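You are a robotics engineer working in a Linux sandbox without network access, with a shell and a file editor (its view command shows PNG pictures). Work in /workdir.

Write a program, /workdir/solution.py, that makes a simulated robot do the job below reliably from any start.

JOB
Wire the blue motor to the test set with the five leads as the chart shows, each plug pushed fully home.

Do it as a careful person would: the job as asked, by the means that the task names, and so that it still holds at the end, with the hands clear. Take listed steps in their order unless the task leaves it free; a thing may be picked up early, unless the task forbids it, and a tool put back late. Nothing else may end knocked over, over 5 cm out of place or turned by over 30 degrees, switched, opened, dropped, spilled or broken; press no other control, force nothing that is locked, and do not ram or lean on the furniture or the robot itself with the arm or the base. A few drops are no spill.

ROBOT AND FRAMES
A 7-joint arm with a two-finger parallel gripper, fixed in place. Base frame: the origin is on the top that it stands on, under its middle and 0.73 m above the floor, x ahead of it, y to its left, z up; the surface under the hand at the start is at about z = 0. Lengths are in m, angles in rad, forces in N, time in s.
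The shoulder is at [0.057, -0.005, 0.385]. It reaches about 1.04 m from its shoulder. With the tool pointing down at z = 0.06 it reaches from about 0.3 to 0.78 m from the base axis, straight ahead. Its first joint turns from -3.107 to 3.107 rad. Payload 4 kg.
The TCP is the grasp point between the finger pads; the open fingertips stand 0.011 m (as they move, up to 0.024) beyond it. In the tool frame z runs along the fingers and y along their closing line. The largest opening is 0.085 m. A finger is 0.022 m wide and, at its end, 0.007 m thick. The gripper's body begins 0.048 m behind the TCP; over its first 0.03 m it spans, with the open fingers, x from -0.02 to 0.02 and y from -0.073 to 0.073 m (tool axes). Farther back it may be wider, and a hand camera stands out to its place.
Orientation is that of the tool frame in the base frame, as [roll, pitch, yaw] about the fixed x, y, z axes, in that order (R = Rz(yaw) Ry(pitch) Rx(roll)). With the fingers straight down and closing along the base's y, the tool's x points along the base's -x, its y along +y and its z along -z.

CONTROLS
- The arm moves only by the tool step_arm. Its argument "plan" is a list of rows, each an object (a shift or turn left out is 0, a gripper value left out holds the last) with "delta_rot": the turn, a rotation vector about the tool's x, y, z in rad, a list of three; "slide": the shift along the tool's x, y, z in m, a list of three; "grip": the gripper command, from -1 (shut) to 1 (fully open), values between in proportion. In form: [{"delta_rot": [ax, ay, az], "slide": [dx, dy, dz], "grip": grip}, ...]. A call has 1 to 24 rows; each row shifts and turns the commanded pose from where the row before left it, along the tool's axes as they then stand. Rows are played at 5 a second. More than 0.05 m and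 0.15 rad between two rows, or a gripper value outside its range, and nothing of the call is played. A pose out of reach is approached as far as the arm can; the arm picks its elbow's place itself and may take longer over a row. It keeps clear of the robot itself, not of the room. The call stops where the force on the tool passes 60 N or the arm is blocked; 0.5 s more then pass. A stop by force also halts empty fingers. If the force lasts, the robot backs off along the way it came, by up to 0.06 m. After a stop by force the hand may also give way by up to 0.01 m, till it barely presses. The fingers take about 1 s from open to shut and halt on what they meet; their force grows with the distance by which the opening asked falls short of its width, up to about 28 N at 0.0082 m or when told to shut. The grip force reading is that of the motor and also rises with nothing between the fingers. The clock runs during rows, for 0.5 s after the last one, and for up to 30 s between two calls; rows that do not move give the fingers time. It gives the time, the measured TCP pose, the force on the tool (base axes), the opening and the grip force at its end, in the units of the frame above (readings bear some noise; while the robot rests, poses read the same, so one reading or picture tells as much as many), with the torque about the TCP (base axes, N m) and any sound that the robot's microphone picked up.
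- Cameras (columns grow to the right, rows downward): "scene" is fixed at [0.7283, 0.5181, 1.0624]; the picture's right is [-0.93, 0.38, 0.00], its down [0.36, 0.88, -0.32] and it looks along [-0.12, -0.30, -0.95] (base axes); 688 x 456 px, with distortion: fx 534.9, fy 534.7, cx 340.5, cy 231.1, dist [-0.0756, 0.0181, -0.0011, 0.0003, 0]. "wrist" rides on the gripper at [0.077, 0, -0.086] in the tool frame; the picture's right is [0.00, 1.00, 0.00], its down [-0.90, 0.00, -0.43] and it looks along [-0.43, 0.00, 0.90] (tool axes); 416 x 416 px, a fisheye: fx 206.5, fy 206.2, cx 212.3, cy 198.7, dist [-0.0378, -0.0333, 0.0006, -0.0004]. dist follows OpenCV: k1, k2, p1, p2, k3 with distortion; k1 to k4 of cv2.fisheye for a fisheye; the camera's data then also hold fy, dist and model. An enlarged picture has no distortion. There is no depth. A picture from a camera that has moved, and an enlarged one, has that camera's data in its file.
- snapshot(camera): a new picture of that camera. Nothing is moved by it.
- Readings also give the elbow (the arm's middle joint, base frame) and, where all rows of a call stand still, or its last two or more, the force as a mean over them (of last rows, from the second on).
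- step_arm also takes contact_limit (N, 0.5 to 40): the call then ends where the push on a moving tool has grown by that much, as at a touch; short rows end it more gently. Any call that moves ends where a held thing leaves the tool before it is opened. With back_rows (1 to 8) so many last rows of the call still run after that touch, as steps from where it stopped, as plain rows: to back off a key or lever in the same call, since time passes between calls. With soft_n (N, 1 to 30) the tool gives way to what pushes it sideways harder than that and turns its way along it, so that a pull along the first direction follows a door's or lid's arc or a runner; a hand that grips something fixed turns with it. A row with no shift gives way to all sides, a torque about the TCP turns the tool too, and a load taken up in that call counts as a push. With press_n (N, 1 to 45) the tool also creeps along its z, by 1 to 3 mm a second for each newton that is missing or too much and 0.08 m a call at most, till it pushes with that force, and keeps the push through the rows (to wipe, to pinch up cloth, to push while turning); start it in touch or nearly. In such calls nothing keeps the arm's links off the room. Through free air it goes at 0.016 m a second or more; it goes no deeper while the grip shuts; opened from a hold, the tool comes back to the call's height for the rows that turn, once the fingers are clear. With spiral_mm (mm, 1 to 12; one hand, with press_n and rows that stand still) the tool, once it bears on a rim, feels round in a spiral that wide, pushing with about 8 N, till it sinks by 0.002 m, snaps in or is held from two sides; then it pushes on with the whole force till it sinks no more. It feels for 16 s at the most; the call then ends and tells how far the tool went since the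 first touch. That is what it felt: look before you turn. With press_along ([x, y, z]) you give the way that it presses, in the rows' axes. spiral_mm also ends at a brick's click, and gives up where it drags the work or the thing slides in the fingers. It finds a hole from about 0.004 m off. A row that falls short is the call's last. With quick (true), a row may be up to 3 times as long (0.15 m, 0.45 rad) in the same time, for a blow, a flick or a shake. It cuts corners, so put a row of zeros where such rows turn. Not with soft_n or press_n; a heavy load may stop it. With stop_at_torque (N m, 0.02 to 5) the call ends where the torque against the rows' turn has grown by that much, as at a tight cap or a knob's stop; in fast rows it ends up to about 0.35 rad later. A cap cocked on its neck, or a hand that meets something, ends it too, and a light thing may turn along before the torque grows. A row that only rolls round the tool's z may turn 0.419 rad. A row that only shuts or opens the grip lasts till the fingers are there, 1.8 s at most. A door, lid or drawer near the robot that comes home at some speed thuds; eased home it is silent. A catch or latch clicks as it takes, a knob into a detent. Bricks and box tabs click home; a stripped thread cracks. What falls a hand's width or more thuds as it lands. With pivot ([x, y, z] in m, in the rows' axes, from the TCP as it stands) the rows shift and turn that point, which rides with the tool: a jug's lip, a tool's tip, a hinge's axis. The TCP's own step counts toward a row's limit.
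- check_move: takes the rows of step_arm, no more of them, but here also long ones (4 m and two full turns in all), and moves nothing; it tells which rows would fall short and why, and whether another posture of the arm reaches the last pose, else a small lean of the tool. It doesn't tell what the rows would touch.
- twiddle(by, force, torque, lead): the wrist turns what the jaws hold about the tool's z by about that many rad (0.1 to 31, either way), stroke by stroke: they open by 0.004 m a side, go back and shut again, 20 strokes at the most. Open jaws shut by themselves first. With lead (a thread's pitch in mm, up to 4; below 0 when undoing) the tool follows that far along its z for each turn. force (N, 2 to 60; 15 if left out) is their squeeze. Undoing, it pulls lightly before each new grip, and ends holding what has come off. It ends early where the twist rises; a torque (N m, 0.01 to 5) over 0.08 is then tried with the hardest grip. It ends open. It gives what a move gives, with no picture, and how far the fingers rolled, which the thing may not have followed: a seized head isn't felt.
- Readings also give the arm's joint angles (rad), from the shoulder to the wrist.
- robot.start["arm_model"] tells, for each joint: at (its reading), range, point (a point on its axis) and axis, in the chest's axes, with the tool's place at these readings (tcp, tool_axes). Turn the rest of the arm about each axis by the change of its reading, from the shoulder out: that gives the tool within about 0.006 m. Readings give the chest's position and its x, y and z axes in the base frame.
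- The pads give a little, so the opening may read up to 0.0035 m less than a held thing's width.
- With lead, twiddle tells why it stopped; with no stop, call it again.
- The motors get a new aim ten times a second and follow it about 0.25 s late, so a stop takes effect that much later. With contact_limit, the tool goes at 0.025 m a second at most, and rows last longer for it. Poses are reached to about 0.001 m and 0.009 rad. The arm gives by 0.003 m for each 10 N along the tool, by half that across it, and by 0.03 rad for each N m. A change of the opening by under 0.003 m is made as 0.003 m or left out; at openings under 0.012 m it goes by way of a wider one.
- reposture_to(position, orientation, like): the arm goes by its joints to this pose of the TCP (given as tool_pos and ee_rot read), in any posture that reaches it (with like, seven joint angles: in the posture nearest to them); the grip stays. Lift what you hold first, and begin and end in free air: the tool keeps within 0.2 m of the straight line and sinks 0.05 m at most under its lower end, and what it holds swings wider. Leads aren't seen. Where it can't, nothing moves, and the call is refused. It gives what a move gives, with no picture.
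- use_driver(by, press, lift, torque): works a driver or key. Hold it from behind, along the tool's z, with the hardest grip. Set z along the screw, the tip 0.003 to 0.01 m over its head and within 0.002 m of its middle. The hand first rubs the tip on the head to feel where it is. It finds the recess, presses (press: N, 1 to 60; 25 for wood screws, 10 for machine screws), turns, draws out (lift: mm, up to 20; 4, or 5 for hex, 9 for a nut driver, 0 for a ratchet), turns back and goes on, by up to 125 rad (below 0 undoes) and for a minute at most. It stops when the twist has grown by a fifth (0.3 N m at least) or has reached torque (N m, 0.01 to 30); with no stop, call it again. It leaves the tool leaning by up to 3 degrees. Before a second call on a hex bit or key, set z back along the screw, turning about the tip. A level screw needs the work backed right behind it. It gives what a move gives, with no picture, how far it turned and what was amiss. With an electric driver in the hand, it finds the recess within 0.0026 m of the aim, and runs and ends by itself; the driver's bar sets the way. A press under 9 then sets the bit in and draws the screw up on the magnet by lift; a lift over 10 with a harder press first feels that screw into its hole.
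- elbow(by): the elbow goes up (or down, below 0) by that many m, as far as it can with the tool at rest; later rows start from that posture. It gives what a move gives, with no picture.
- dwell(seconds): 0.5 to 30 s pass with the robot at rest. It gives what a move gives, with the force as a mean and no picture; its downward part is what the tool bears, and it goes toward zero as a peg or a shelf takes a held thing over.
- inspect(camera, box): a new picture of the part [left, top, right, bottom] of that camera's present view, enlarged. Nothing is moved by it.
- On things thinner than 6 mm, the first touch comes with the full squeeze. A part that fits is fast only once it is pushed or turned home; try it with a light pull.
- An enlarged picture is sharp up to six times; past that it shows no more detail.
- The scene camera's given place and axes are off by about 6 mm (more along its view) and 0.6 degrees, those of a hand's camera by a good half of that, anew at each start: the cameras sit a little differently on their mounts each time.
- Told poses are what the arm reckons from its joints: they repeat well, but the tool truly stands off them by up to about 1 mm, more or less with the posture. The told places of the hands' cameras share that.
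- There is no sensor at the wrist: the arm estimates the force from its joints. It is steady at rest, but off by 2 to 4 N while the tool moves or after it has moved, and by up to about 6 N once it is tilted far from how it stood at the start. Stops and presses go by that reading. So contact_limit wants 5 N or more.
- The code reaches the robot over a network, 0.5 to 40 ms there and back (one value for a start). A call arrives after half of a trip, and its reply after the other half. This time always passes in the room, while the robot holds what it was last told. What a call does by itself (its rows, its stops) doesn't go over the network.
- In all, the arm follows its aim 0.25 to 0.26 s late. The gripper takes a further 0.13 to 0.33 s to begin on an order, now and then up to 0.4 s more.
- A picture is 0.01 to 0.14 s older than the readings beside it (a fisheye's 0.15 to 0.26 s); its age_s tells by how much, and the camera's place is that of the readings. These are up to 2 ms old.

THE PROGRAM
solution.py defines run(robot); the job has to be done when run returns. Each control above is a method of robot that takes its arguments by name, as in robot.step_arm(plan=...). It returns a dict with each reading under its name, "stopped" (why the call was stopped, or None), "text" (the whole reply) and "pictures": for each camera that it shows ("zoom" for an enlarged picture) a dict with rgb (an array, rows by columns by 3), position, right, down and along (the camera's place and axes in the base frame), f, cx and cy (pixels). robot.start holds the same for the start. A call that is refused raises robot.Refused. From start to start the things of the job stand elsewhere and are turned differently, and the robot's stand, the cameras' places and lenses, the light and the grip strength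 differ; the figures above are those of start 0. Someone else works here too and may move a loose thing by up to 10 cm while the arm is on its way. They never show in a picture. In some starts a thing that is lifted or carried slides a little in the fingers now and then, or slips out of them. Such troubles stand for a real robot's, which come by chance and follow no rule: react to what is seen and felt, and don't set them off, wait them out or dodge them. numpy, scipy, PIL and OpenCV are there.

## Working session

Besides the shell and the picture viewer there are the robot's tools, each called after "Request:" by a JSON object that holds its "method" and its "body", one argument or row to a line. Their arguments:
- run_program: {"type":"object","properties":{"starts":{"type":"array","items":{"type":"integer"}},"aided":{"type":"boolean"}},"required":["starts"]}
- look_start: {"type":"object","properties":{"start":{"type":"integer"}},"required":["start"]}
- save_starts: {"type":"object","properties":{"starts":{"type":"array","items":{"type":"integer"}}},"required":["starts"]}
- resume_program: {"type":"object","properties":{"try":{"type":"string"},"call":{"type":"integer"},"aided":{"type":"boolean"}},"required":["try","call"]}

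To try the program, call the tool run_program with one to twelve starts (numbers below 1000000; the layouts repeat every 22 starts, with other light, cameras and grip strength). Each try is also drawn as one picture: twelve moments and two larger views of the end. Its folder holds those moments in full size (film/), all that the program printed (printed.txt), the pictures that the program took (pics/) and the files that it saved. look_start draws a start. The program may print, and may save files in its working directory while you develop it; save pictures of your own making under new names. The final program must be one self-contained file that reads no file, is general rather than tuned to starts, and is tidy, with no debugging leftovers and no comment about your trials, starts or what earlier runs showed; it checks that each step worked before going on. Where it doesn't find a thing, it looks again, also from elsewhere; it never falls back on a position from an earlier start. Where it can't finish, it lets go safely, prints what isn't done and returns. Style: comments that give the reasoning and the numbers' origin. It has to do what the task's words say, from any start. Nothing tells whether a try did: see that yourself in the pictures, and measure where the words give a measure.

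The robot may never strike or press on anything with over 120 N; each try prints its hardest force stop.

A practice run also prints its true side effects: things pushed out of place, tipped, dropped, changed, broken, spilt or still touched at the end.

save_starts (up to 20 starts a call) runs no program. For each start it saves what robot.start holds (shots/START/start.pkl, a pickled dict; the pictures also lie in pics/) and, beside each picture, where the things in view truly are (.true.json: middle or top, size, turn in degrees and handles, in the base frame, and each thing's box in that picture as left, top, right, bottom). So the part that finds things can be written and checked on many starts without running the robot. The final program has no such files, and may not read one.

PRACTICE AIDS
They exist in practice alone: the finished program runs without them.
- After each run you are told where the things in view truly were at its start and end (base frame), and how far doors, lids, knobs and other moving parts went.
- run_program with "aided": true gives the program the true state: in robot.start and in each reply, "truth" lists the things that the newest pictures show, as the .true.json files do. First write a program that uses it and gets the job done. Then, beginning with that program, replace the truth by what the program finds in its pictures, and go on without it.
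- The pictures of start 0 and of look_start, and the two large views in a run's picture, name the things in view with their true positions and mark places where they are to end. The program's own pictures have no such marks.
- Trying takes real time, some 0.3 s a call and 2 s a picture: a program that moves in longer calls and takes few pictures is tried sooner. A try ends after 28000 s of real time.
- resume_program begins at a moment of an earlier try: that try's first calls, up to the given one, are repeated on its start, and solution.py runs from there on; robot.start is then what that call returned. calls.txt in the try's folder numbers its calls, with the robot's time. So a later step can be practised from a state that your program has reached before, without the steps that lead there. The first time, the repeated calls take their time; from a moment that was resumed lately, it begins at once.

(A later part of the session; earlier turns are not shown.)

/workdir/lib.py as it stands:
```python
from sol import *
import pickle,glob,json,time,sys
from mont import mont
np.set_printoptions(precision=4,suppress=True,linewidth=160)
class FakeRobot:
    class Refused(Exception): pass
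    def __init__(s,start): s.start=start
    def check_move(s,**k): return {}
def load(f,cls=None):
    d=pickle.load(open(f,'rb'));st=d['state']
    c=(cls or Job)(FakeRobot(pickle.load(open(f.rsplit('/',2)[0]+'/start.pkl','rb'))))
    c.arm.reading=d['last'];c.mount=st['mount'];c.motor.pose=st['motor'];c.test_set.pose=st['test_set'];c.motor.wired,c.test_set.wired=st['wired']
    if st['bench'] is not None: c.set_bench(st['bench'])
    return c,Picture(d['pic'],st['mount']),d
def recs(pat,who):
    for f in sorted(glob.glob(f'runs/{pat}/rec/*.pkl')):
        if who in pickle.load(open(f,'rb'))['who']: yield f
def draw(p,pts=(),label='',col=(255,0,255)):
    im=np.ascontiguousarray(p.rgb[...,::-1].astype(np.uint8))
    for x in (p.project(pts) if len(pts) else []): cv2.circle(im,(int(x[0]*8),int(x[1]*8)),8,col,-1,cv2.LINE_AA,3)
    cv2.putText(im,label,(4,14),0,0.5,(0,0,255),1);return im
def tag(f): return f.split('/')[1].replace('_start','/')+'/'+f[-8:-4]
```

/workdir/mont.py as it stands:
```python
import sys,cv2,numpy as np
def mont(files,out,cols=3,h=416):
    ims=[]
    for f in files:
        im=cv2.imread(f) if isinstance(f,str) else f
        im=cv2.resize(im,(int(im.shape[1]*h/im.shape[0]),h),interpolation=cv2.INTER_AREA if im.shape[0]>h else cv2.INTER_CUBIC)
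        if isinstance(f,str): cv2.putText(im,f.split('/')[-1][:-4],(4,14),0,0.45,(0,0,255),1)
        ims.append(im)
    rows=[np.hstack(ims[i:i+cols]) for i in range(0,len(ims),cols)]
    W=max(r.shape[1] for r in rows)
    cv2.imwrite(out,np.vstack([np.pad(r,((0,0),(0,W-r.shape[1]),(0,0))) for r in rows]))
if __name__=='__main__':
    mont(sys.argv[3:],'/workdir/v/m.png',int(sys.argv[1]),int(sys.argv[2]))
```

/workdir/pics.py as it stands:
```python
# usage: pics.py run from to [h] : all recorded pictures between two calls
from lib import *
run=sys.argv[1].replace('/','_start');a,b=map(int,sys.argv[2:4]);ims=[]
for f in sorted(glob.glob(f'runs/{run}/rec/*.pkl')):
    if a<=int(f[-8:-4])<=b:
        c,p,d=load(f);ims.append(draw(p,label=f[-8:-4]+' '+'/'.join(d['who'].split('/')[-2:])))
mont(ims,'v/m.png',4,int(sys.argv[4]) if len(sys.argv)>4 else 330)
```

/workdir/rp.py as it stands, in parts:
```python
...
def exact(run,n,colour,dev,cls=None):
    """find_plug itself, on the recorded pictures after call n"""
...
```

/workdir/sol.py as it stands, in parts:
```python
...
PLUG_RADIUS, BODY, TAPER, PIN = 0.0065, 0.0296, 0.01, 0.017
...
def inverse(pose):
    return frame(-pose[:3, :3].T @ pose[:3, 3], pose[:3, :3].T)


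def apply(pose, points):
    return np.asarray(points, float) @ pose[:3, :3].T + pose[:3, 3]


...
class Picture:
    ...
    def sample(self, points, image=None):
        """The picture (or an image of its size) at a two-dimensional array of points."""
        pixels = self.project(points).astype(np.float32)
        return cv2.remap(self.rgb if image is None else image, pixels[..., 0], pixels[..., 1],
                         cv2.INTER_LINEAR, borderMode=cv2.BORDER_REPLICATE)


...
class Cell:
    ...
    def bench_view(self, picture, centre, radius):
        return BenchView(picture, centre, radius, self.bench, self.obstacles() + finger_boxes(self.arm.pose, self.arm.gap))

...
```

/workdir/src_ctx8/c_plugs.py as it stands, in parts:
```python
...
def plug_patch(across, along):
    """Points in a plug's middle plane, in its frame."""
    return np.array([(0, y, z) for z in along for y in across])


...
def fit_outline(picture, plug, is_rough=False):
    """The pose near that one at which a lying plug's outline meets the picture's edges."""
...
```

Request:
{"method": "run_program", "body": {
  "starts": [13,35,57,79],
  "aided": true
}}

```text
start 13: the program crashed; ended at 124 s after 99 calls; force stops 0; side effects: none; picture: runs/034_start13/film.png
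truly, at the start (base frame, m): red test lead middle [0.47, 0.303, 0.003]; red plug middle [0.779, 0.307, 0.006], turned -80.0 degrees; red plug middle [0.16, 0.306, 0.006], turned 84.0 degrees; black test lead middle [0.55, 0.184, 0.002]; black plug middle [0.852, 0.115, 0.006], turned -104.0 degrees; black plug middle [0.248, 0.25, 0.011], turned -62.0 degrees; yellow test lead middle [0.593, 0.362, 0.002]; yellow plug middle [0.902, 0.351, 0.006], turned 61.0 degrees; yellow plug middle [0.283, 0.372, 0.006], turned 49.0 degrees; blue test lead middle [0.428, 0.27, 0.003]; blue plug middle [0.733, 0.26, 0.006], turned 102.0 degrees; blue plug middle [0.127, 0.27, 0.006], turned 94.0 degrees; green test lead middle [0.435, 0.295, 0.002]; green plug middle [0.738, 0.341, 0.006], turned 64.0 degrees; green plug middle [0.137, 0.221, 0.006], turned 69.0 degrees; blue motor middle [0.326, 0.154, 0.069], turned -179.0 degrees
truly, at the end (base frame, m): red test lead middle [0.47, 0.303, 0.003]; red plug middle [0.779, 0.307, 0.006], turned -80.0 degrees; red plug middle [0.16, 0.306, 0.006], turned 84.0 degrees; black test lead middle [0.55, 0.184, 0.002]; black plug middle [0.852, 0.115, 0.006], turned -104.0 degrees; black plug middle [0.248, 0.25, 0.011], turned -62.0 degrees; yellow test lead middle [0.593, 0.362, 0.002]; yellow plug middle [0.902, 0.351, 0.006], turned 61.0 degrees; yellow plug middle [0.283, 0.372, 0.006], turned 49.0 degrees; blue test lead middle [0.428, 0.27, 0.003]; blue plug middle [0.733, 0.26, 0.006], turned 102.0 degrees; blue plug middle [0.127, 0.27, 0.006], turned 94.0 degrees; green test lead middle [0.435, 0.295, 0.002]; green plug middle [0.738, 0.341, 0.006], turned 64.0 degrees; green plug middle [0.137, 0.221, 0.006], turned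 69.0 degrees; blue motor middle [0.326, 0.154, 0.069], turned -179.0 degrees
Traceback (most recent call last):
  File "/workdir/exp.py", line 36, in run
    import trap;trap.go(c,n)
                ~~~~~~~^^^^^
  File "/workdir/trap.py", line 22, in go
    c.pick_up(c.look_again(plug,grip) if piece is plug else piece.pose,grip);c.carry(way[:-1]);c.lower(way[-1]);c.let_go();break
              ~~~~~~~~~~~~^^^^^^^^^^^
  File "/workdir/sol.py", line 1396, in look_again
    raise Trouble(f"the {plug.colour} plug is not where it was")
sol.Trouble: the black plug is not where it was

start 35: the program ran to its end; ended at 226 s after 177 calls; force stops 0; side effects: none; picture: runs/034_start35/film.png
truly, at the start (base frame, m): red test lead middle [0.47, 0.303, 0.003]; red plug middle [0.779, 0.307, 0.006], turned -80.0 degrees; red plug middle [0.16, 0.306, 0.006], turned 84.0 degrees; black test lead middle [0.55, 0.184, 0.002]; black plug middle [0.852, 0.115, 0.006], turned -104.0 degrees; black plug middle [0.248, 0.25, 0.011], turned -62.0 degrees; yellow test lead middle [0.593, 0.362, 0.002]; yellow plug middle [0.902, 0.351, 0.006], turned 61.0 degrees; yellow plug middle [0.283, 0.372, 0.006], turned 49.0 degrees; blue test lead middle [0.428, 0.27, 0.003]; blue plug middle [0.733, 0.26, 0.006], turned 102.0 degrees; blue plug middle [0.127, 0.27, 0.006], turned 94.0 degrees; green test lead middle [0.435, 0.295, 0.002]; green plug middle [0.738, 0.341, 0.006], turned 64.0 degrees; green plug middle [0.137, 0.221, 0.006], turned 69.0 degrees; wiring chart middle [0.686, -0.104, 0.133], turned -175.0 degrees
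truly, at the end (base frame, m): red test lead middle [0.47, 0.304, 0.003]; red plug middle [0.779, 0.307, 0.006], turned -69.0 degrees; red plug middle [0.161, 0.306, 0.006], turned 87.0 degrees; black test lead middle [0.635, 0.202, 0.003]; black plug middle [0.855, 0.115, 0.006], turned -93.0 degrees; black plug middle [0.717, 0.323, 0.007], turned 21.0 degrees; yellow test lead middle [0.593, 0.362, 0.002]; yellow plug middle [0.902, 0.351, 0.006], turned 61.0 degrees; yellow plug middle [0.283, 0.372, 0.006], turned 49.0 degrees; blue test lead middle [0.428, 0.271, 0.003]; blue plug middle [0.734, 0.26, 0.006], turned 82.0 degrees; blue plug middle [0.125, 0.27, 0.006], turned 91.0 degrees; green test lead middle [0.434, 0.295, 0.002]; green plug middle [0.738, 0.342, 0.006], turned -86.0 degrees; green plug middle [0.137, 0.221, 0.006], turned 88.0 degrees; motor test set middle [0.616, 0.142, 0.038], turned 177.0 degrees

start 57: the program ran to its end; ended at 242 s after 175 calls; force stops 0; side effects: none; picture: runs/034_start57/film.png
truly, at the start (base frame, m): red test lead middle [0.47, 0.303, 0.003]; red plug middle [0.779, 0.307, 0.006], turned -80.0 degrees; red plug middle [0.16, 0.306, 0.006], turned 84.0 degrees; black test lead middle [0.55, 0.184, 0.002]; black plug middle [0.248, 0.25, 0.011], turned -62.0 degrees; yellow test lead middle [0.593, 0.362, 0.002]; yellow plug middle [0.902, 0.351, 0.006], turned 61.0 degrees; yellow plug middle [0.283, 0.372, 0.006], turned 49.0 degrees; blue test lead middle [0.428, 0.27, 0.003]; blue plug middle [0.733, 0.26, 0.006], turned 102.0 degrees; blue plug middle [0.127, 0.27, 0.006], turned 94.0 degrees; green test lead middle [0.435, 0.295, 0.002]; green plug middle [0.738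, 0.341, 0.006], turned 64.0 degrees; green plug middle [0.137, 0.221, 0.006], turned 69.0 degrees; blue motor middle [0.326, 0.154, 0.069], turned -179.0 degrees; motor test set middle [0.613, 0.139, 0.038], turned 179.0 degrees
truly, at the end (base frame, m): red test lead middle [0.47, 0.304, 0.003]; red plug middle [0.779, 0.308, 0.006], turned -76.0 degrees; red plug middle [0.161, 0.306, 0.006], turned 86.0 degrees; black test lead middle [0.665, 0.205, 0.004]; black plug middle [0.852, 0.116, 0.006], turned -96.0 degrees; black plug middle [0.803, 0.281, 0.006], turned 89.0 degrees; yellow test lead middle [0.593, 0.362, 0.002]; yellow plug middle [0.902, 0.351, 0.006], turned 61.0 degrees; yellow plug middle [0.283, 0.372, 0.006], turned 49.0 degrees; blue test lead middle [0.428, 0.272, 0.003]; blue plug middle [0.735, 0.26, 0.006], turned 65.0 degrees; blue plug middle [0.124, 0.27, 0.006], turned 92.0 degrees; green test lead middle [0.434, 0.295, 0.002]; green plug middle [0.738, 0.341, 0.006], turned 60.0 degrees; green plug middle [0.136, 0.221, 0.006], turned 85.0 degrees; motor test set middle [0.612, 0.139, 0.038], turned 179.0 degrees

start 79: the program crashed; ended at 118 s after 99 calls; force stops 0; side effects: none; picture: runs/034_start79/film.png
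truly, at the start (base frame, m): red test lead middle [0.47, 0.303, 0.003]; red plug middle [0.779, 0.307, 0.006], turned -80.0 degrees; red plug middle [0.16, 0.306, 0.006], turned 84.0 degrees; black test lead middle [0.55, 0.184, 0.002]; black plug middle [0.852, 0.115, 0.006], turned -104.0 degrees; black plug middle [0.248, 0.25, 0.011], turned -62.0 degrees; yellow test lead middle [0.593, 0.362, 0.002]; yellow plug middle [0.902, 0.351, 0.006], turned 61.0 degrees; yellow plug middle [0.283, 0.372, 0.006], turned 49.0 degrees; blue test lead middle [0.428, 0.27, 0.003]; blue plug middle [0.733, 0.26, 0.006], turned 102.0 degrees; blue plug middle [0.127, 0.27, 0.006], turned 94.0 degrees; green test lead middle [0.435, 0.295, 0.002]; green plug middle [0.738, 0.341, 0.006], turned 64.0 degrees; green plug middle [0.137, 0.221, 0.006], turned 69.0 degrees; blue motor middle [0.326, 0.154, 0.069], turned -179.0 degrees
truly, at the end (base frame, m): red test lead middle [0.47, 0.303, 0.003]; red plug middle [0.779, 0.307, 0.006], turned -80.0 degrees; red plug middle [0.16, 0.306, 0.006], turned 84.0 degrees; black test lead middle [0.55, 0.184, 0.002]; black plug middle [0.852, 0.115, 0.006], turned -104.0 degrees; black plug middle [0.248, 0.25, 0.011], turned -62.0 degrees; yellow test lead middle [0.593, 0.362, 0.002]; yellow plug middle [0.902, 0.351, 0.006], turned 61.0 degrees; yellow plug middle [0.283, 0.372, 0.006], turned 49.0 degrees; blue test lead middle [0.428, 0.27, 0.003]; blue plug middle [0.733, 0.26, 0.006], turned 102.0 degrees; blue plug middle [0.127, 0.27, 0.006], turned 94.0 degrees; green test lead middle [0.435, 0.295, 0.002]; green plug middle [0.738, 0.341, 0.006], turned 64.0 degrees; blue motor middle [0.326, 0.154, 0.069], turned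 -179.0 degrees; motor test set middle [0.613, 0.139, 0.038], turned 179.0 degrees
Traceback (most recent call last):
  File "/workdir/exp.py", line 36, in run
    import trap;trap.go(c,n)
                ~~~~~~~^^^^^
  File "/workdir/trap.py", line 22, in go
    c.pick_up(c.look_again(plug,grip) if piece is plug else piece.pose,grip);c.carry(way[:-1]);c.lower(way[-1]);c.let_go();break
              ~~~~~~~~~~~~^^^^^^^^^^^
  File "/workdir/sol.py", line 1396, in look_again
    raise Trouble(f"the {plug.colour} plug is not where it was")
sol.Trouble: the black plug is not where it was
```

```bash
cd /workdir; for r in runs/034_start{35,57}; do grep DBG $r/log.txt | cut -c1-170 | sed -E 's/ +/ /g'; done; cat > sh.py <<'E'
# scene zooms of a run
from lib import *
ims=[]
for run in sys.argv[2:]:
  for f in sorted(glob.glob(f"runs/{run.replace('/','_start')}/rec/*.pkl")):
    d=pickle.load(open(f,'rb'))
    if d['who']=='': im=np.ascontiguousarray(d['pic']['rgb'][...,::-1]);cv2.putText(im,f[-8:-4],(4,24),0,.8,(0,0,255),2);ims.append(im)
ims=eval('ims'+sys.argv[1]);mont(ims,'v/m.png',3,380)
E
python sh.py '[2:]' 034/57; cp v/m.png v/m2.png; python pics.py 034/13 96 99 400; awk '/def shows_body/,/^$/' src/c_plugs.py; awk '/^def fit_outline/,/^$/' src/*.py
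```

```text
DBG spots [[-0.34, 0.18, 0.01], [-0.38, 0.19, 0.01], [-0.34, 0.12, 0.01], [-0.31, 0.16, 0.01]]
DBG rough [0.015 0.018 0.611 0.209 1. 0. ] 0.0
DBG free 0.243 [-0.332 0.163 0.006]
DBG grip {'back': 0.015, 'gap': 0.018, 'tilt': np.float64(0.0), 'roll': np.float64(0.0), 'flip': True, 'floor': 0.0045} 0.7
DBG pull 80 5 12 True [-80 297 48] r 0.235 [ -3 -10 -1] 13.1 
DBG pull 45 8 14 True [ 41 230 50] r 0.232 [-7 -6 -3] 13.1 
DBG pull 25 20 16 True [ 74 162 95] r 0.234 [-10 -5 -4] 13.1 
DBG pull 25 40 20 True [ 46 148 151] r 0.238 [-11 -4 -11] 12.7 
DBG pull 25 40 24 True [ 54 152 157] r 0.248 [-15 -7 -14] 12.7 
DBG pull 25 50 26 True [ 27 139 190] r 0.25 [-13 -5 -18] 12.7 
DBG pull 25 50 28 True [ 32 141 196] r 0.258 [-14 -6 -20] 13.1 
DBG ===== END 0 t 226.1 real 210
DBG spots [[-0.38, 0.12, 0.01], [-0.36, 0.18, 0.01], [-0.32, 0.18, 0.01], [-0.4, 0.2, 0.01]]
DBG rough [0.015 0.018 0.611 0.209 1. 0. ] 0.0
DBG free 0.243 [-0.333 0.165 0.006]
DBG grip {'back': 0.015, 'gap': 0.018, 'tilt': np.float64(0.0), 'roll': np.float64(0.0), 'flip': True, 'floor': 0.0045} 0.7
DBG pull 80 5 12 True [-79 297 48] r 0.235 [-3 -9 0] 13.2 
DBG pull 45 8 14 True [ 48 239 53] r 0.244 [-2 -2 0] 13.2 
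DBG pull 25 20 16 True [ 94 169 103] r 0.257 [-4 -1 -1] 13.2 
DBG pull 25 40 20 True [ 68 156 170] r 0.268 [-7 -2 -6] 13.2 
DBG pull 25 40 24 True [ 93 168 192] r 0.303 [ -9 -5 -10] 13.2 
DBG pull 25 60 26 True [ 23 134 266] r 0.308 [ -5 -2 -16] 13.2 
DBG pull 25 60 28 False [ 37 143 300] r 0.347 [ 1 -2 0] 0.0 heard: thud
DBG ===== END 0 t 241.9 real 218
    def shows_body(self, colour, pose):
        """Whether a plug's body at that pose has its colour; black counts even where it merges with shadow."""
        body = apply(pose, plug_patch((-0.004, 0.0, 0.004), np.linspace(-BODY + 0.002, -0.002, 10)))
        return self.picture.sample(body[None], self.dark if colour == "black" else self.paint[colour]).mean() > 0.65

def fit_outline(picture, plug, is_rough=False):
    """The pose near that one at which a lying plug's outline meets the picture's edges."""
    def score(changes):
        one, other = (picture.sample(moved(plug, changes, points + side * width * across), smooth) for side in (-1, 1))
        # The root keeps a few strong foreign edges from outvoting the many right ones.
        strengths = np.sqrt(np.linalg.norm(one - other, axis=2)).reshape(len(changes), 4, -1).mean(2)
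        return np.log(strengths + 0.3) @ (1.5, 1.5, 1.0, 1.0)
```

View /workdir/v/m2.png

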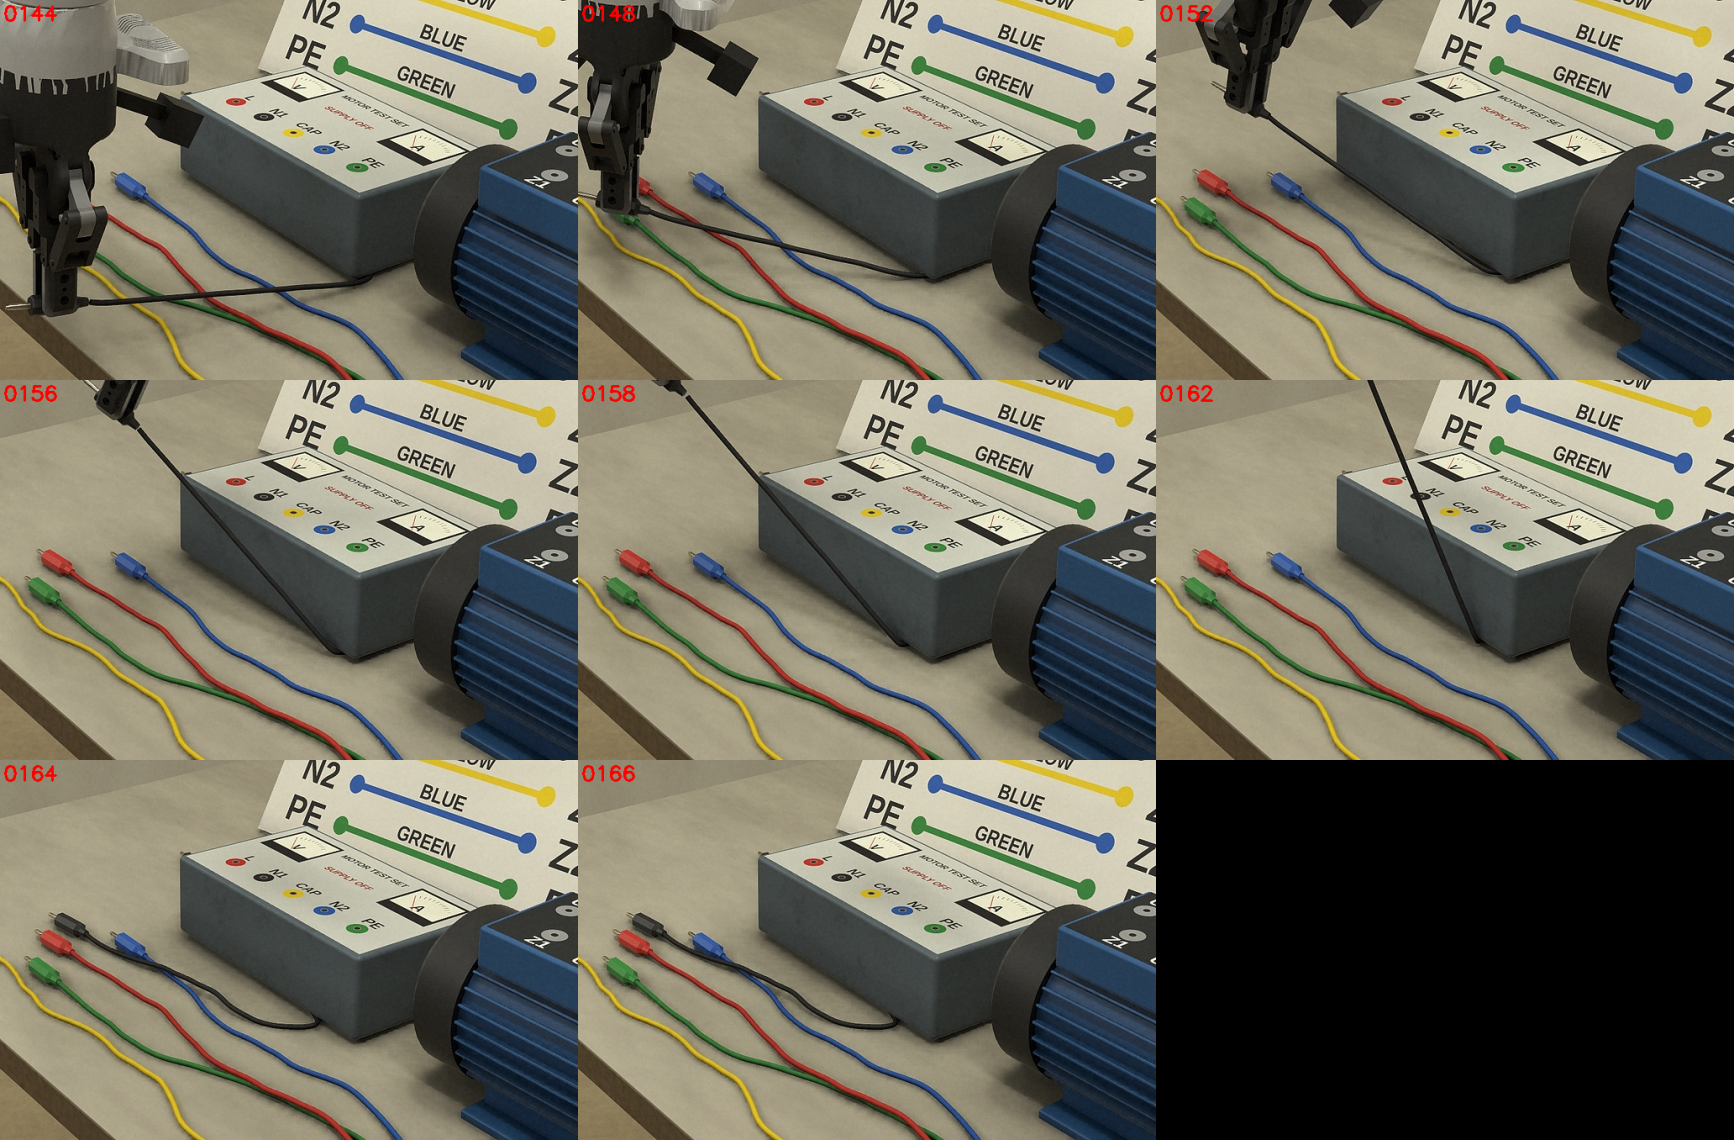

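View /workdir/v/m.png

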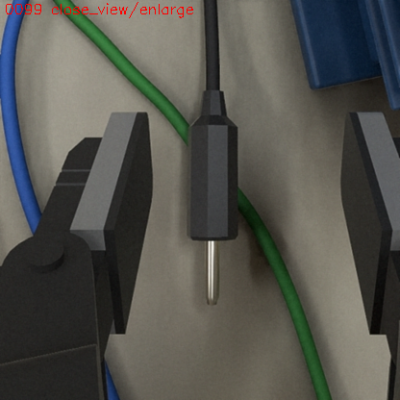

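```bash
cd /workdir; python sh.py '[2:-1:2]' 034/35; grep -E "^1(4[3-9]|5[0-9]|6[0-4]) step" runs/034_start57/log.txt | sed -E 's/ q \[[^]]*\]//' | cut -c1-220; sed -n 1,110p src/c_plugs.py
```

```text
143 step t 187.8 p [0.5365, 0.4339, 0.0698] F [-3.4, -9.1, 0.1] gap 0.0132 play 
145 step t 188.9 p [0.5339, 0.4262, 0.0715] F [-0.1, 1.6, -0.5] gap 0.0132 attempt/play 
146 step t 194.6 p [0.6379, 0.3497, 0.0703] F [-0.9, 0.4, -0.1] gap 0.0132 attempt/play 
147 step t 197.1 p [0.6621, 0.3748, 0.0747] F [-2.2, -1.6, 0.1] gap 0.0132 play 
149 step t 198.0 p [0.6521, 0.3644, 0.0747] F [0.4, 1.2, 0.7] gap 0.0132 attempt/play 
150 step t 202.2 p [0.6715, 0.2896, 0.1142] F [-1.1, 1.4, -0.6] gap 0.0132 attempt/play 
151 step t 204.7 p [0.7036, 0.3038, 0.1242] F [-4.5, -1.3, -1.0] gap 0.0132 play 
153 step t 206.4 p [0.6917, 0.3004, 0.1211] F [1.3, 0.9, 1.3] gap 0.0132 attempt/play 
154 step t 210.5 p [0.6432, 0.2761, 0.1655] F [2.0, 0.2, 0.5] gap 0.0132 attempt/play 
155 step t 213.1 p [0.6729, 0.2893, 0.1896] F [-7.2, -1.9, -6.5] gap 0.0132 play 
157 step t 215.6 p [0.698, 0.3005, 0.2118] F [-9.1, -4.5, -10.0] gap 0.0132 play 
159 step t 216.5 p [0.6923, 0.2989, 0.2117] F [-0.7, -1.3, -2.6] gap 0.0132 attempt/play 
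160 step t 221.3 p [0.6056, 0.2601, 0.2532] F [2.4, -2.3, -2.0] gap 0.0132 attempt/play 
161 step t 223.8 p [0.6233, 0.2658, 0.2825] F [-4.9, -2.4, -15.9] gap 0.0132 play 
163 step t 225.6 p [0.6376, 0.2748, 0.3162] F [0.9, -1.7, -0.3] gap 0.0 play ['heard: thud', 'stopped in row 7: the held thing left the tool; the commanded pose is now the me']


# ---------------------------------------------------------------- finding plugs

# Hue (degrees) and strength of each lead's colour, as log ratios to the grey bench;
# in these terms light and colour cast drop out.
TINTS = {"red": (1, 0.75), "yellow": (56, 0.85), "green": (131, 0.43), "blue": (-143, 0.71)}
BODY_MIDDLE = np.array([0.0, 0.0, -BODY / 2])


def ramp(value, zero, one):
    return np.clip((value - zero) / (one - zero), 0, 1).astype(np.float32)


def plug_patch(across, along):
    """Points in a plug's middle plane, in its frame."""
    return np.array([(0, y, z) for z in along for y in across])


def hidden(eye, points, boxes):
    """Which of the points lie behind one of the boxes."""
    covered = np.zeros(np.shape(points)[:-1], bool)
    for box in boxes:
        start = apply(inverse(box.pose), eye)
        sight = apply(inverse(box.pose), points) - start + 1e-9
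        a, b = (-box.half - start) / sight, (box.half - start) / sight
        covered |= np.maximum(np.minimum(a, b).max(-1), 0) < np.minimum(np.maximum(a, b).min(-1), 1)
    return covered


def climb(score, reach, rounds):
    """The small motion (shifts, rotation vector) with the best score, on ever finer grids."""
    reach = np.array(reach, float)
    grid = np.array(list(itertools.product(*[np.linspace(-1, 1, 5) if r else [0] for r in reach])))
    best = np.zeros(6)
    for level in range(rounds):
        trials = best + grid * reach / 2 ** level
        best = trials[score(trials).argmax()]
    return best


def moved(plug, changes, points):
    """Points of a plug, for each of several small motions about its body's middle."""
    turned = (points - BODY_MIDDLE) @ turn(changes[:, 3:]).transpose(0, 2, 1)
    return apply(plug, turned + BODY_MIDDLE + changes[:, None, :3])


def after(plug, change):
    return plug @ frame(BODY_MIDDLE) @ nudge(change) @ frame(-BODY_MIDDLE)


def outline(plug, eye):
    """Sixteen points each on the body's two sides and two rims as seen from `eye`, and directions across them."""
    eye = apply(inverse(plug), eye)
    angles = np.arange(8) * np.pi / 4 + np.pi / 8
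    angles = angles[np.argsort(wrap(angles - bearing(eye)))]
    corners = np.c_[np.cos(angles), np.sin(angles), np.zeros(8)] * PLUG_RADIUS / np.cos(np.pi / 8)
    aside = wrap(bearing((eye - corners).T) - bearing(eye))
    first, last = aside.argmax(), aside.argmin()
    sides = [corners[k] - UP * back for k in (first, last) for back in np.linspace(0.002, BODY - 0.002, 16)]
    near, far = corners[first:last + 1], np.vstack([corners[last:], corners[:first + 1]])
    # From behind, the near half of the front rim is the outline; from in front, the far half.
    rims = [rim[int(k)] + k % 1 * (rim[int(k) + 1] - rim[int(k)])
            for rim in (near if eye[2] < 0 else far, near - UP * BODY) for k in np.linspace(0.03, 0.97, 16) * (len(rim) - 1)]
    return np.array(sides + rims), np.repeat([np.cross(UP, eye) / np.hypot(*eye[:2]), UP], 32, axis=0)


def fit_outline(picture, plug, is_rough=False):
    """The pose near that one at which a lying plug's outline meets the picture's edges."""
    def score(changes):
        one, other = (picture.sample(moved(plug, changes, points + side * width * across), smooth) for side in (-1, 1))
        # The root keeps a few strong foreign edges from outvoting the many right ones.
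        strengths = np.sqrt(np.linalg.norm(one - other, axis=2)).reshape(len(changes), 4, -1).mean(2)
        return np.log(strengths + 0.3) @ (1.5, 1.5, 1.0, 1.0)

    pixel = np.linalg.norm(plug[:3, 3] - picture.pose[:3, 3]) / picture.focal[0]
    for width, part in ((max(0.0008, 1.5 * pixel), 1.0), (max(0.0003, 1.5 * pixel), 0.3)):
        points, across = outline(plug, picture.pose[:3, 3])
        smooth = cv2.GaussianBlur(np.sqrt(picture.rgb), (0, 0), 0.6 * width / pixel)
        if is_rough and part == 1.0:        # shadows can put the pose from colours 0.005 m and 25 degrees off
            shifts = np.linspace(-0.005, 0.005, 11)
            trials = np.array([(0, y, z, yaw, 0, 0) for y in shifts for z in shifts for yaw in rad(np.arange(-28, 29, 3.5))])
            plug = after(plug, trials[score(trials).argmax()])
        plug = after(plug, climb(score, part * np.array([0, 0.0015, 0.0025, 0.06, 0, 0]), 4))
    return plug


# What shows of a held plug, as (radius, z, half the arc in degrees): the pin's tip, the lit
# middle and the whole of the body's front rim, its rear rim and the taper's two steps.
RIMS = [(0.0011, PIN, 50), (PLUG_RADIUS, 0.0, 13), (PLUG_RADIUS, 0.0, 55), (PLUG_RADIUS, -BODY, 50),
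        (0.0038, -0.0327, 50), (0.0029, -0.0398, 50)]


def fit_held(picture, plug):
    """Where a plug really is that should be at that pose between the pads, and how well it fits.

    The pads leave it free to slide and to swing in their plane.  The camera lies in that
    plane, so it sees the swing only in the spacing of the rims.
    """
    arcs = [(radius, z, rad(np.linspace(-half, half, 8))) for radius, z, half in RIMS]
    edges = [np.c_[radius * np.cos(arc), radius * np.sin(arc), np.full(8, z)] for radius, z, arc in arcs]
    # The sides of the pin and of the body's front; farther back they mirror in the pads.
    edges += [np.c_[np.zeros(8), np.tile([-radius, radius], 4), np.linspace(*span, 8)]
              for radius, span in ((0.002, (0.005, 0.013)), (PLUG_RADIUS, (-0.006, -0.001)))]
    across = np.repeat([UP] * len(RIMS) + [(0, 1, 0)] * 2, 8, axis=0)
    eye = apply(inverse(plug), picture.pose[:3, 3]) - BODY_MIDDLE
    tip, lever = plug @ frame(UP * PIN), PIN + 0.021        # from the tip to the grip point

    def shifts(changes):
        """The tip's shifts; x stands for the line of sight, which makes the unknowns independent."""
```

View /workdir/v/m.png

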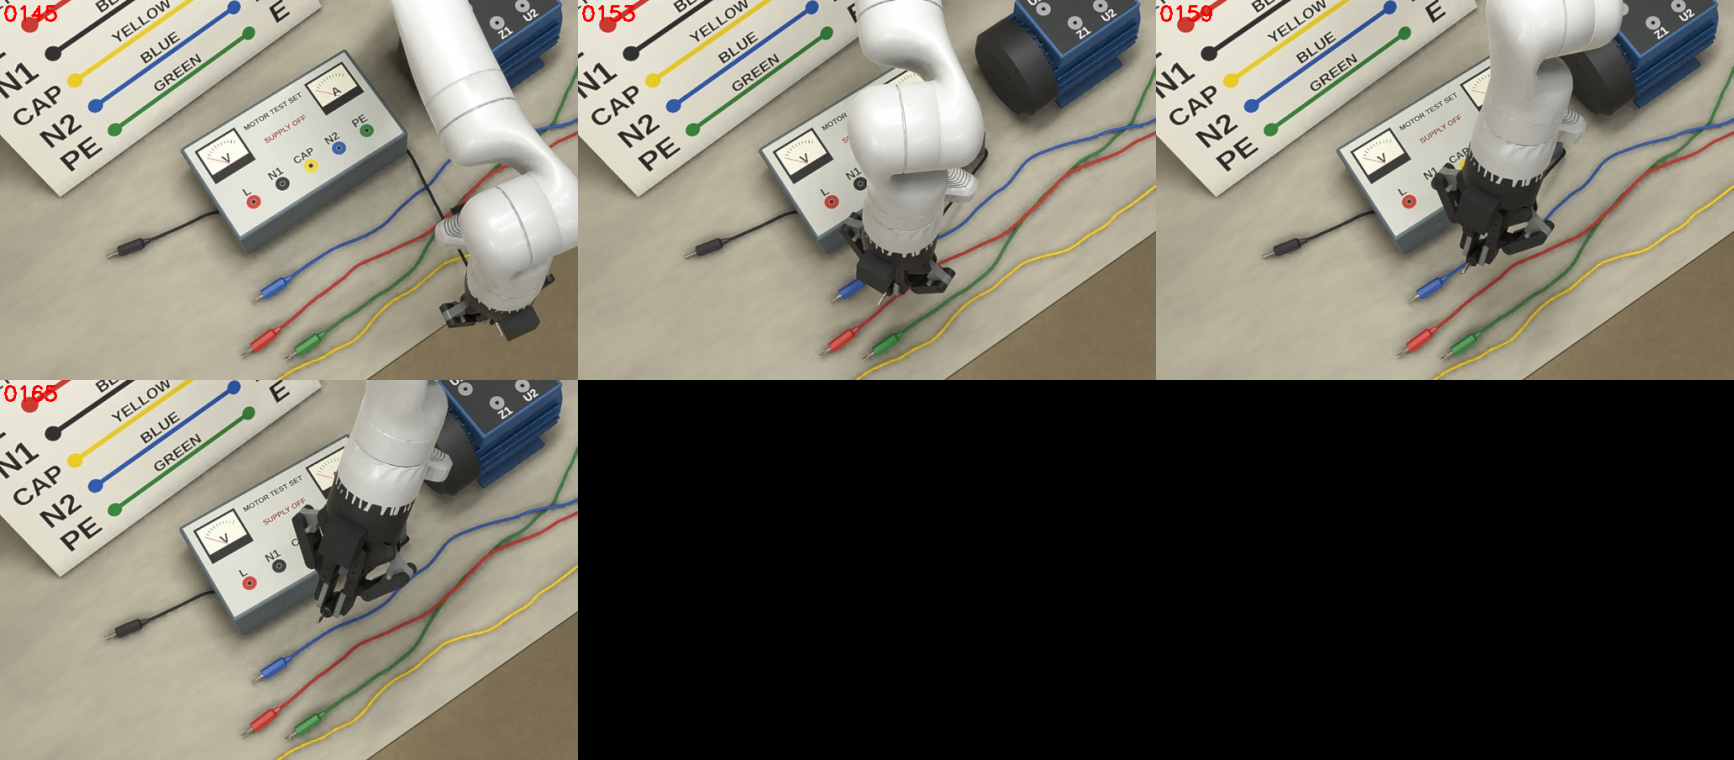

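```bash
cd /workdir; sed -n 128,254p src/c_plugs.py | grep -v "^$" | head -75; python - <<'E'
from lib import *
G={}
for d in sorted(glob.glob('runs/0[23]*_start*')):
    n=int(d.split('start')[-1])
    if n in G: continue
    for f in sorted(glob.glob(d+'/rec/*.pkl'))[10:30]:
        r=pickle.load(open(f,'rb'))
        if 'held_pose' in r['who']: G[n]=r['last']['gripper_force'];break
print(sorted((v,k) for k,v in G.items()))
from fake import *
for run in ('034_start13','034_start79','034_start35'):
    c,plug=exact(run,80,'black',0)
    f=[f for f in sorted(glob.glob(f'runs/{run}/rec/*.pkl')) if 'look_again' in pickle.load(open(f,'rb'))['who']][0]
    c2,p,d=load(f);v=c2.bench_view(p,plug.middle,.06);pose=fit_outline(p,plug.pose)
    body=apply(pose, plug_patch((-0.004, 0.0, 0.004), np.linspace(-BODY + 0.002, -0.002, 10)))
    print(run,(inverse(plug.pose)@pose)[:3,3].round(4),p.sample(body[None],v.dark).reshape(10,3).mean(0).round(2),p.sample(body[None]).reshape(10,3,3).mean((0,2)).round())
E
```

```text
    return tip @ frame(shifts(best[None])[0], turn(best[3:])) @ frame(-UP * PIN), score(best[None], 0.0002)[0]
class Plug:
    """A plug that lies loose, and the view in which it was seen."""
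    def __init__(self, colour, pose, likeness, view):
        self.colour, self.pose, self.likeness, self.view = colour, pose, likeness, view
        self.middle = apply(pose, BODY_MIDDLE)
        self.yaw = bearing(pose[:3, 2])
    def boxes(self):
        return [Box(self.pose, (-PLUG_RADIUS, -PLUG_RADIUS, -BODY - 0.002), (PLUG_RADIUS, PLUG_RADIUS, 0)),
                Box(self.pose, (-PLUG_RADIUS, -0.003, -BODY - TAPER), (0.003, 0.003, PIN))]
class BenchView:
    """A picture of the bench, as maps of how much each pixel looks like each lead."""
    def __init__(self, picture, centre, radius, bench, boxes):
        self.picture, self.bench, self.boxes = picture, bench, boxes
        self.grid = plane_grid(frame((*centre[:2], PLUG_RADIUS)), radius, radius, 0.002)
        self.in_sight = self.sees(self.grid)
        # The bench is the lightest large thing there; the floor and shadows are darker.
        colours = picture.sample(self.grid)[self.in_sight]
        colours = colours if len(colours) > 100 else picture.rgb.reshape(-1, 3)
        colours = colours[np.argsort(colours.sum(1))]
        white = np.median(colours[len(colours) * 7 // 10:len(colours) * 19 // 20], axis=0)
        red, green, blue = np.log((cv2.GaussianBlur(picture.rgb, (0, 0), 0.6) + 4) / (white + 4)).transpose(2, 0, 1)
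        tint = (2 * red - green - blue) / np.sqrt(6) + 1j * (green - blue) / np.sqrt(2)
        self.paint = {colour: ramp(np.abs(tint) / strength, 0.25, 0.7)
                      * ramp(np.abs(wrap(np.angle(tint) - rad(hue))), rad(32), rad(18))
                      for colour, (hue, strength) in TINTS.items()}
        # Black is told from shadow by being narrow: darker than all within 0.01 m of it.
        dark = -(red + green + blue) / 3 * ramp(np.abs(tint), 0.33, 0.2)
        width = 2 * round(0.01 * picture.focal[0] / np.linalg.norm(picture.pose[:3, 3] - centre)) + 1
        narrow = cv2.morphologyEx(dark.astype(np.float32), cv2.MORPH_TOPHAT, np.ones((width, width)))
        self.paint["black"] = ramp(narrow, 0.2, 0.75)
        # The shadow beside a plug is narrow too, but stays under 1.0, where sharp black has 1.3 or more.
        self.solid = dict(self.paint, black=self.paint["black"] * ramp(dark, 0.9, 1.25))
        self.dark = ramp(dark, 0.5, 1.0)
    def sees(self, points):
        return self.picture.shows(points) & ~hidden(self.picture.pose[:3, 3], points, self.boxes)
    def shares(self, colour, plug, changes):
        """The share of that colour in the body's two halves, and in four patches round it."""
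        along = np.linspace(-BODY + 0.003, -0.003, 8)
        patches = [plug_patch([y], along) for y in (-0.004, 0.004, -0.0105, 0.0105)]
        patches += [plug_patch([-0.006, -0.005, 0.005, 0.006], z) for z in ((0.005, 0.008), (-0.036, -0.038))]
        paint = self.picture.sample(moved(plug, changes, np.vstack(patches)), self.paint[colour])
        return paint.reshape(len(changes), 6, -1).mean(2)
    def plug_near(self, colour, spot):
        """The likeliest plug of that colour with its body at about the spot."""
        def contrast(changes):
            shares = self.shares(colour, pose, changes)
            return shares[:, :2].mean(1) - shares[:, 2:].mean(1)
        pose = lying_plug(*spot[:2], 0.0) @ frame(-BODY_MIDDLE)
        shifts = np.arange(-0.009, 0.01, 0.003)
        coarse = np.array([(0, y, z, yaw, 0, 0) for y in shifts for z in shifts for yaw in rad(np.arange(0, 180, 15))])
        pose = after(pose, coarse[contrast(coarse).argmax()])
        pose = after(pose, climb(contrast, (0, 0.002, 0.004, 0.15, 0, 0), 3))
        shares = self.shares(colour, pose, np.zeros((1, 6)))[0]
        return Plug(colour, self.pin_first(colour, pose), shares[:2].min() - (shares[2:].max() + shares[2:].mean()) / 2, self)
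    def pin_first(self, colour, pose):
        """That pose of a plug's body or the reverse: the colour goes on in the taper and the cable, not in the pin."""
        ends = np.array([np.zeros(6), (0, 0, 0, np.pi, 0, 0)])
        taper = plug_patch((-0.001, 0.0, 0.001), -BODY - np.linspace(0.003, 0.014, 10))
        cable = plug_patch(np.linspace(-0.004, 0.004, 7), -BODY - np.linspace(TAPER, 0.028, 10))
        taper, cable = (self.picture.sample(moved(pose, ends, patch), self.paint[colour]).reshape(2, 10, -1)
                        for patch in (taper, cable))
        return after(pose, ends[(taper.min(2) + 0.3 * cable.max(2)).mean(1).argmax()])
    def shows_body(self, colour, pose):
        """Whether a plug's body at that pose has its colour; black counts even where it merges with shadow."""
        body = apply(pose, plug_patch((-0.004, 0.0, 0.004), np.linspace(-BODY + 0.002, -0.002, 10)))
        return self.picture.sample(body[None], self.dark if colour == "black" else self.paint[colour]).mean() > 0.65
    def plugs(self):
        """All loose plugs in sight, the likeliest first."""
        found = []
        for colour, paint in self.paint.items():
            top = self.picture.sample(self.grid, paint)
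            # Blobs as wide as a plug: blurred by 0.005 m, less blurred by 0.014 m.
            blobs = (cv2.GaussianBlur(top, (0, 0), 2.5) - cv2.GaussianBlur(top, (0, 0), 7)) * self.in_sight
            peaks = (blobs > 0.22) & (blobs == cv2.dilate(blobs, np.ones((7, 7))))
[(22.0, 97), (23.4, 63), (23.6, 62), (24.8, 74), (25.1, 38), (26.2, 76), (26.9, 36), (27.8, 54), (28.3, 30), (29.0, 27), (29.3, 91), (29.3, 98), (29.9, 26), (31.8, 64), (31.9, 61), (32.2, 34), (32.8, 29), (34.7, 52), (34.9, 100), (35.4, 31), (35.9, 99), (37.5, 33), (39.3, 37), (39.5, 94), (40.6, 51), (43.2, 65), (44.2, 59), (45.3, 24)]
034_start13 [ 0.     -0.      0.0001] [0.53 0.23 0.78] [61. 69. 51.]
034_start79 [ 0.      0.0007 -0.0002] [0.04 0.98 0.43] [102.  59.  81.]
034_start35 [-0.     -0.0004  0.0008] [0.95 0.09 1.  ] [44. 85. 48.]
```

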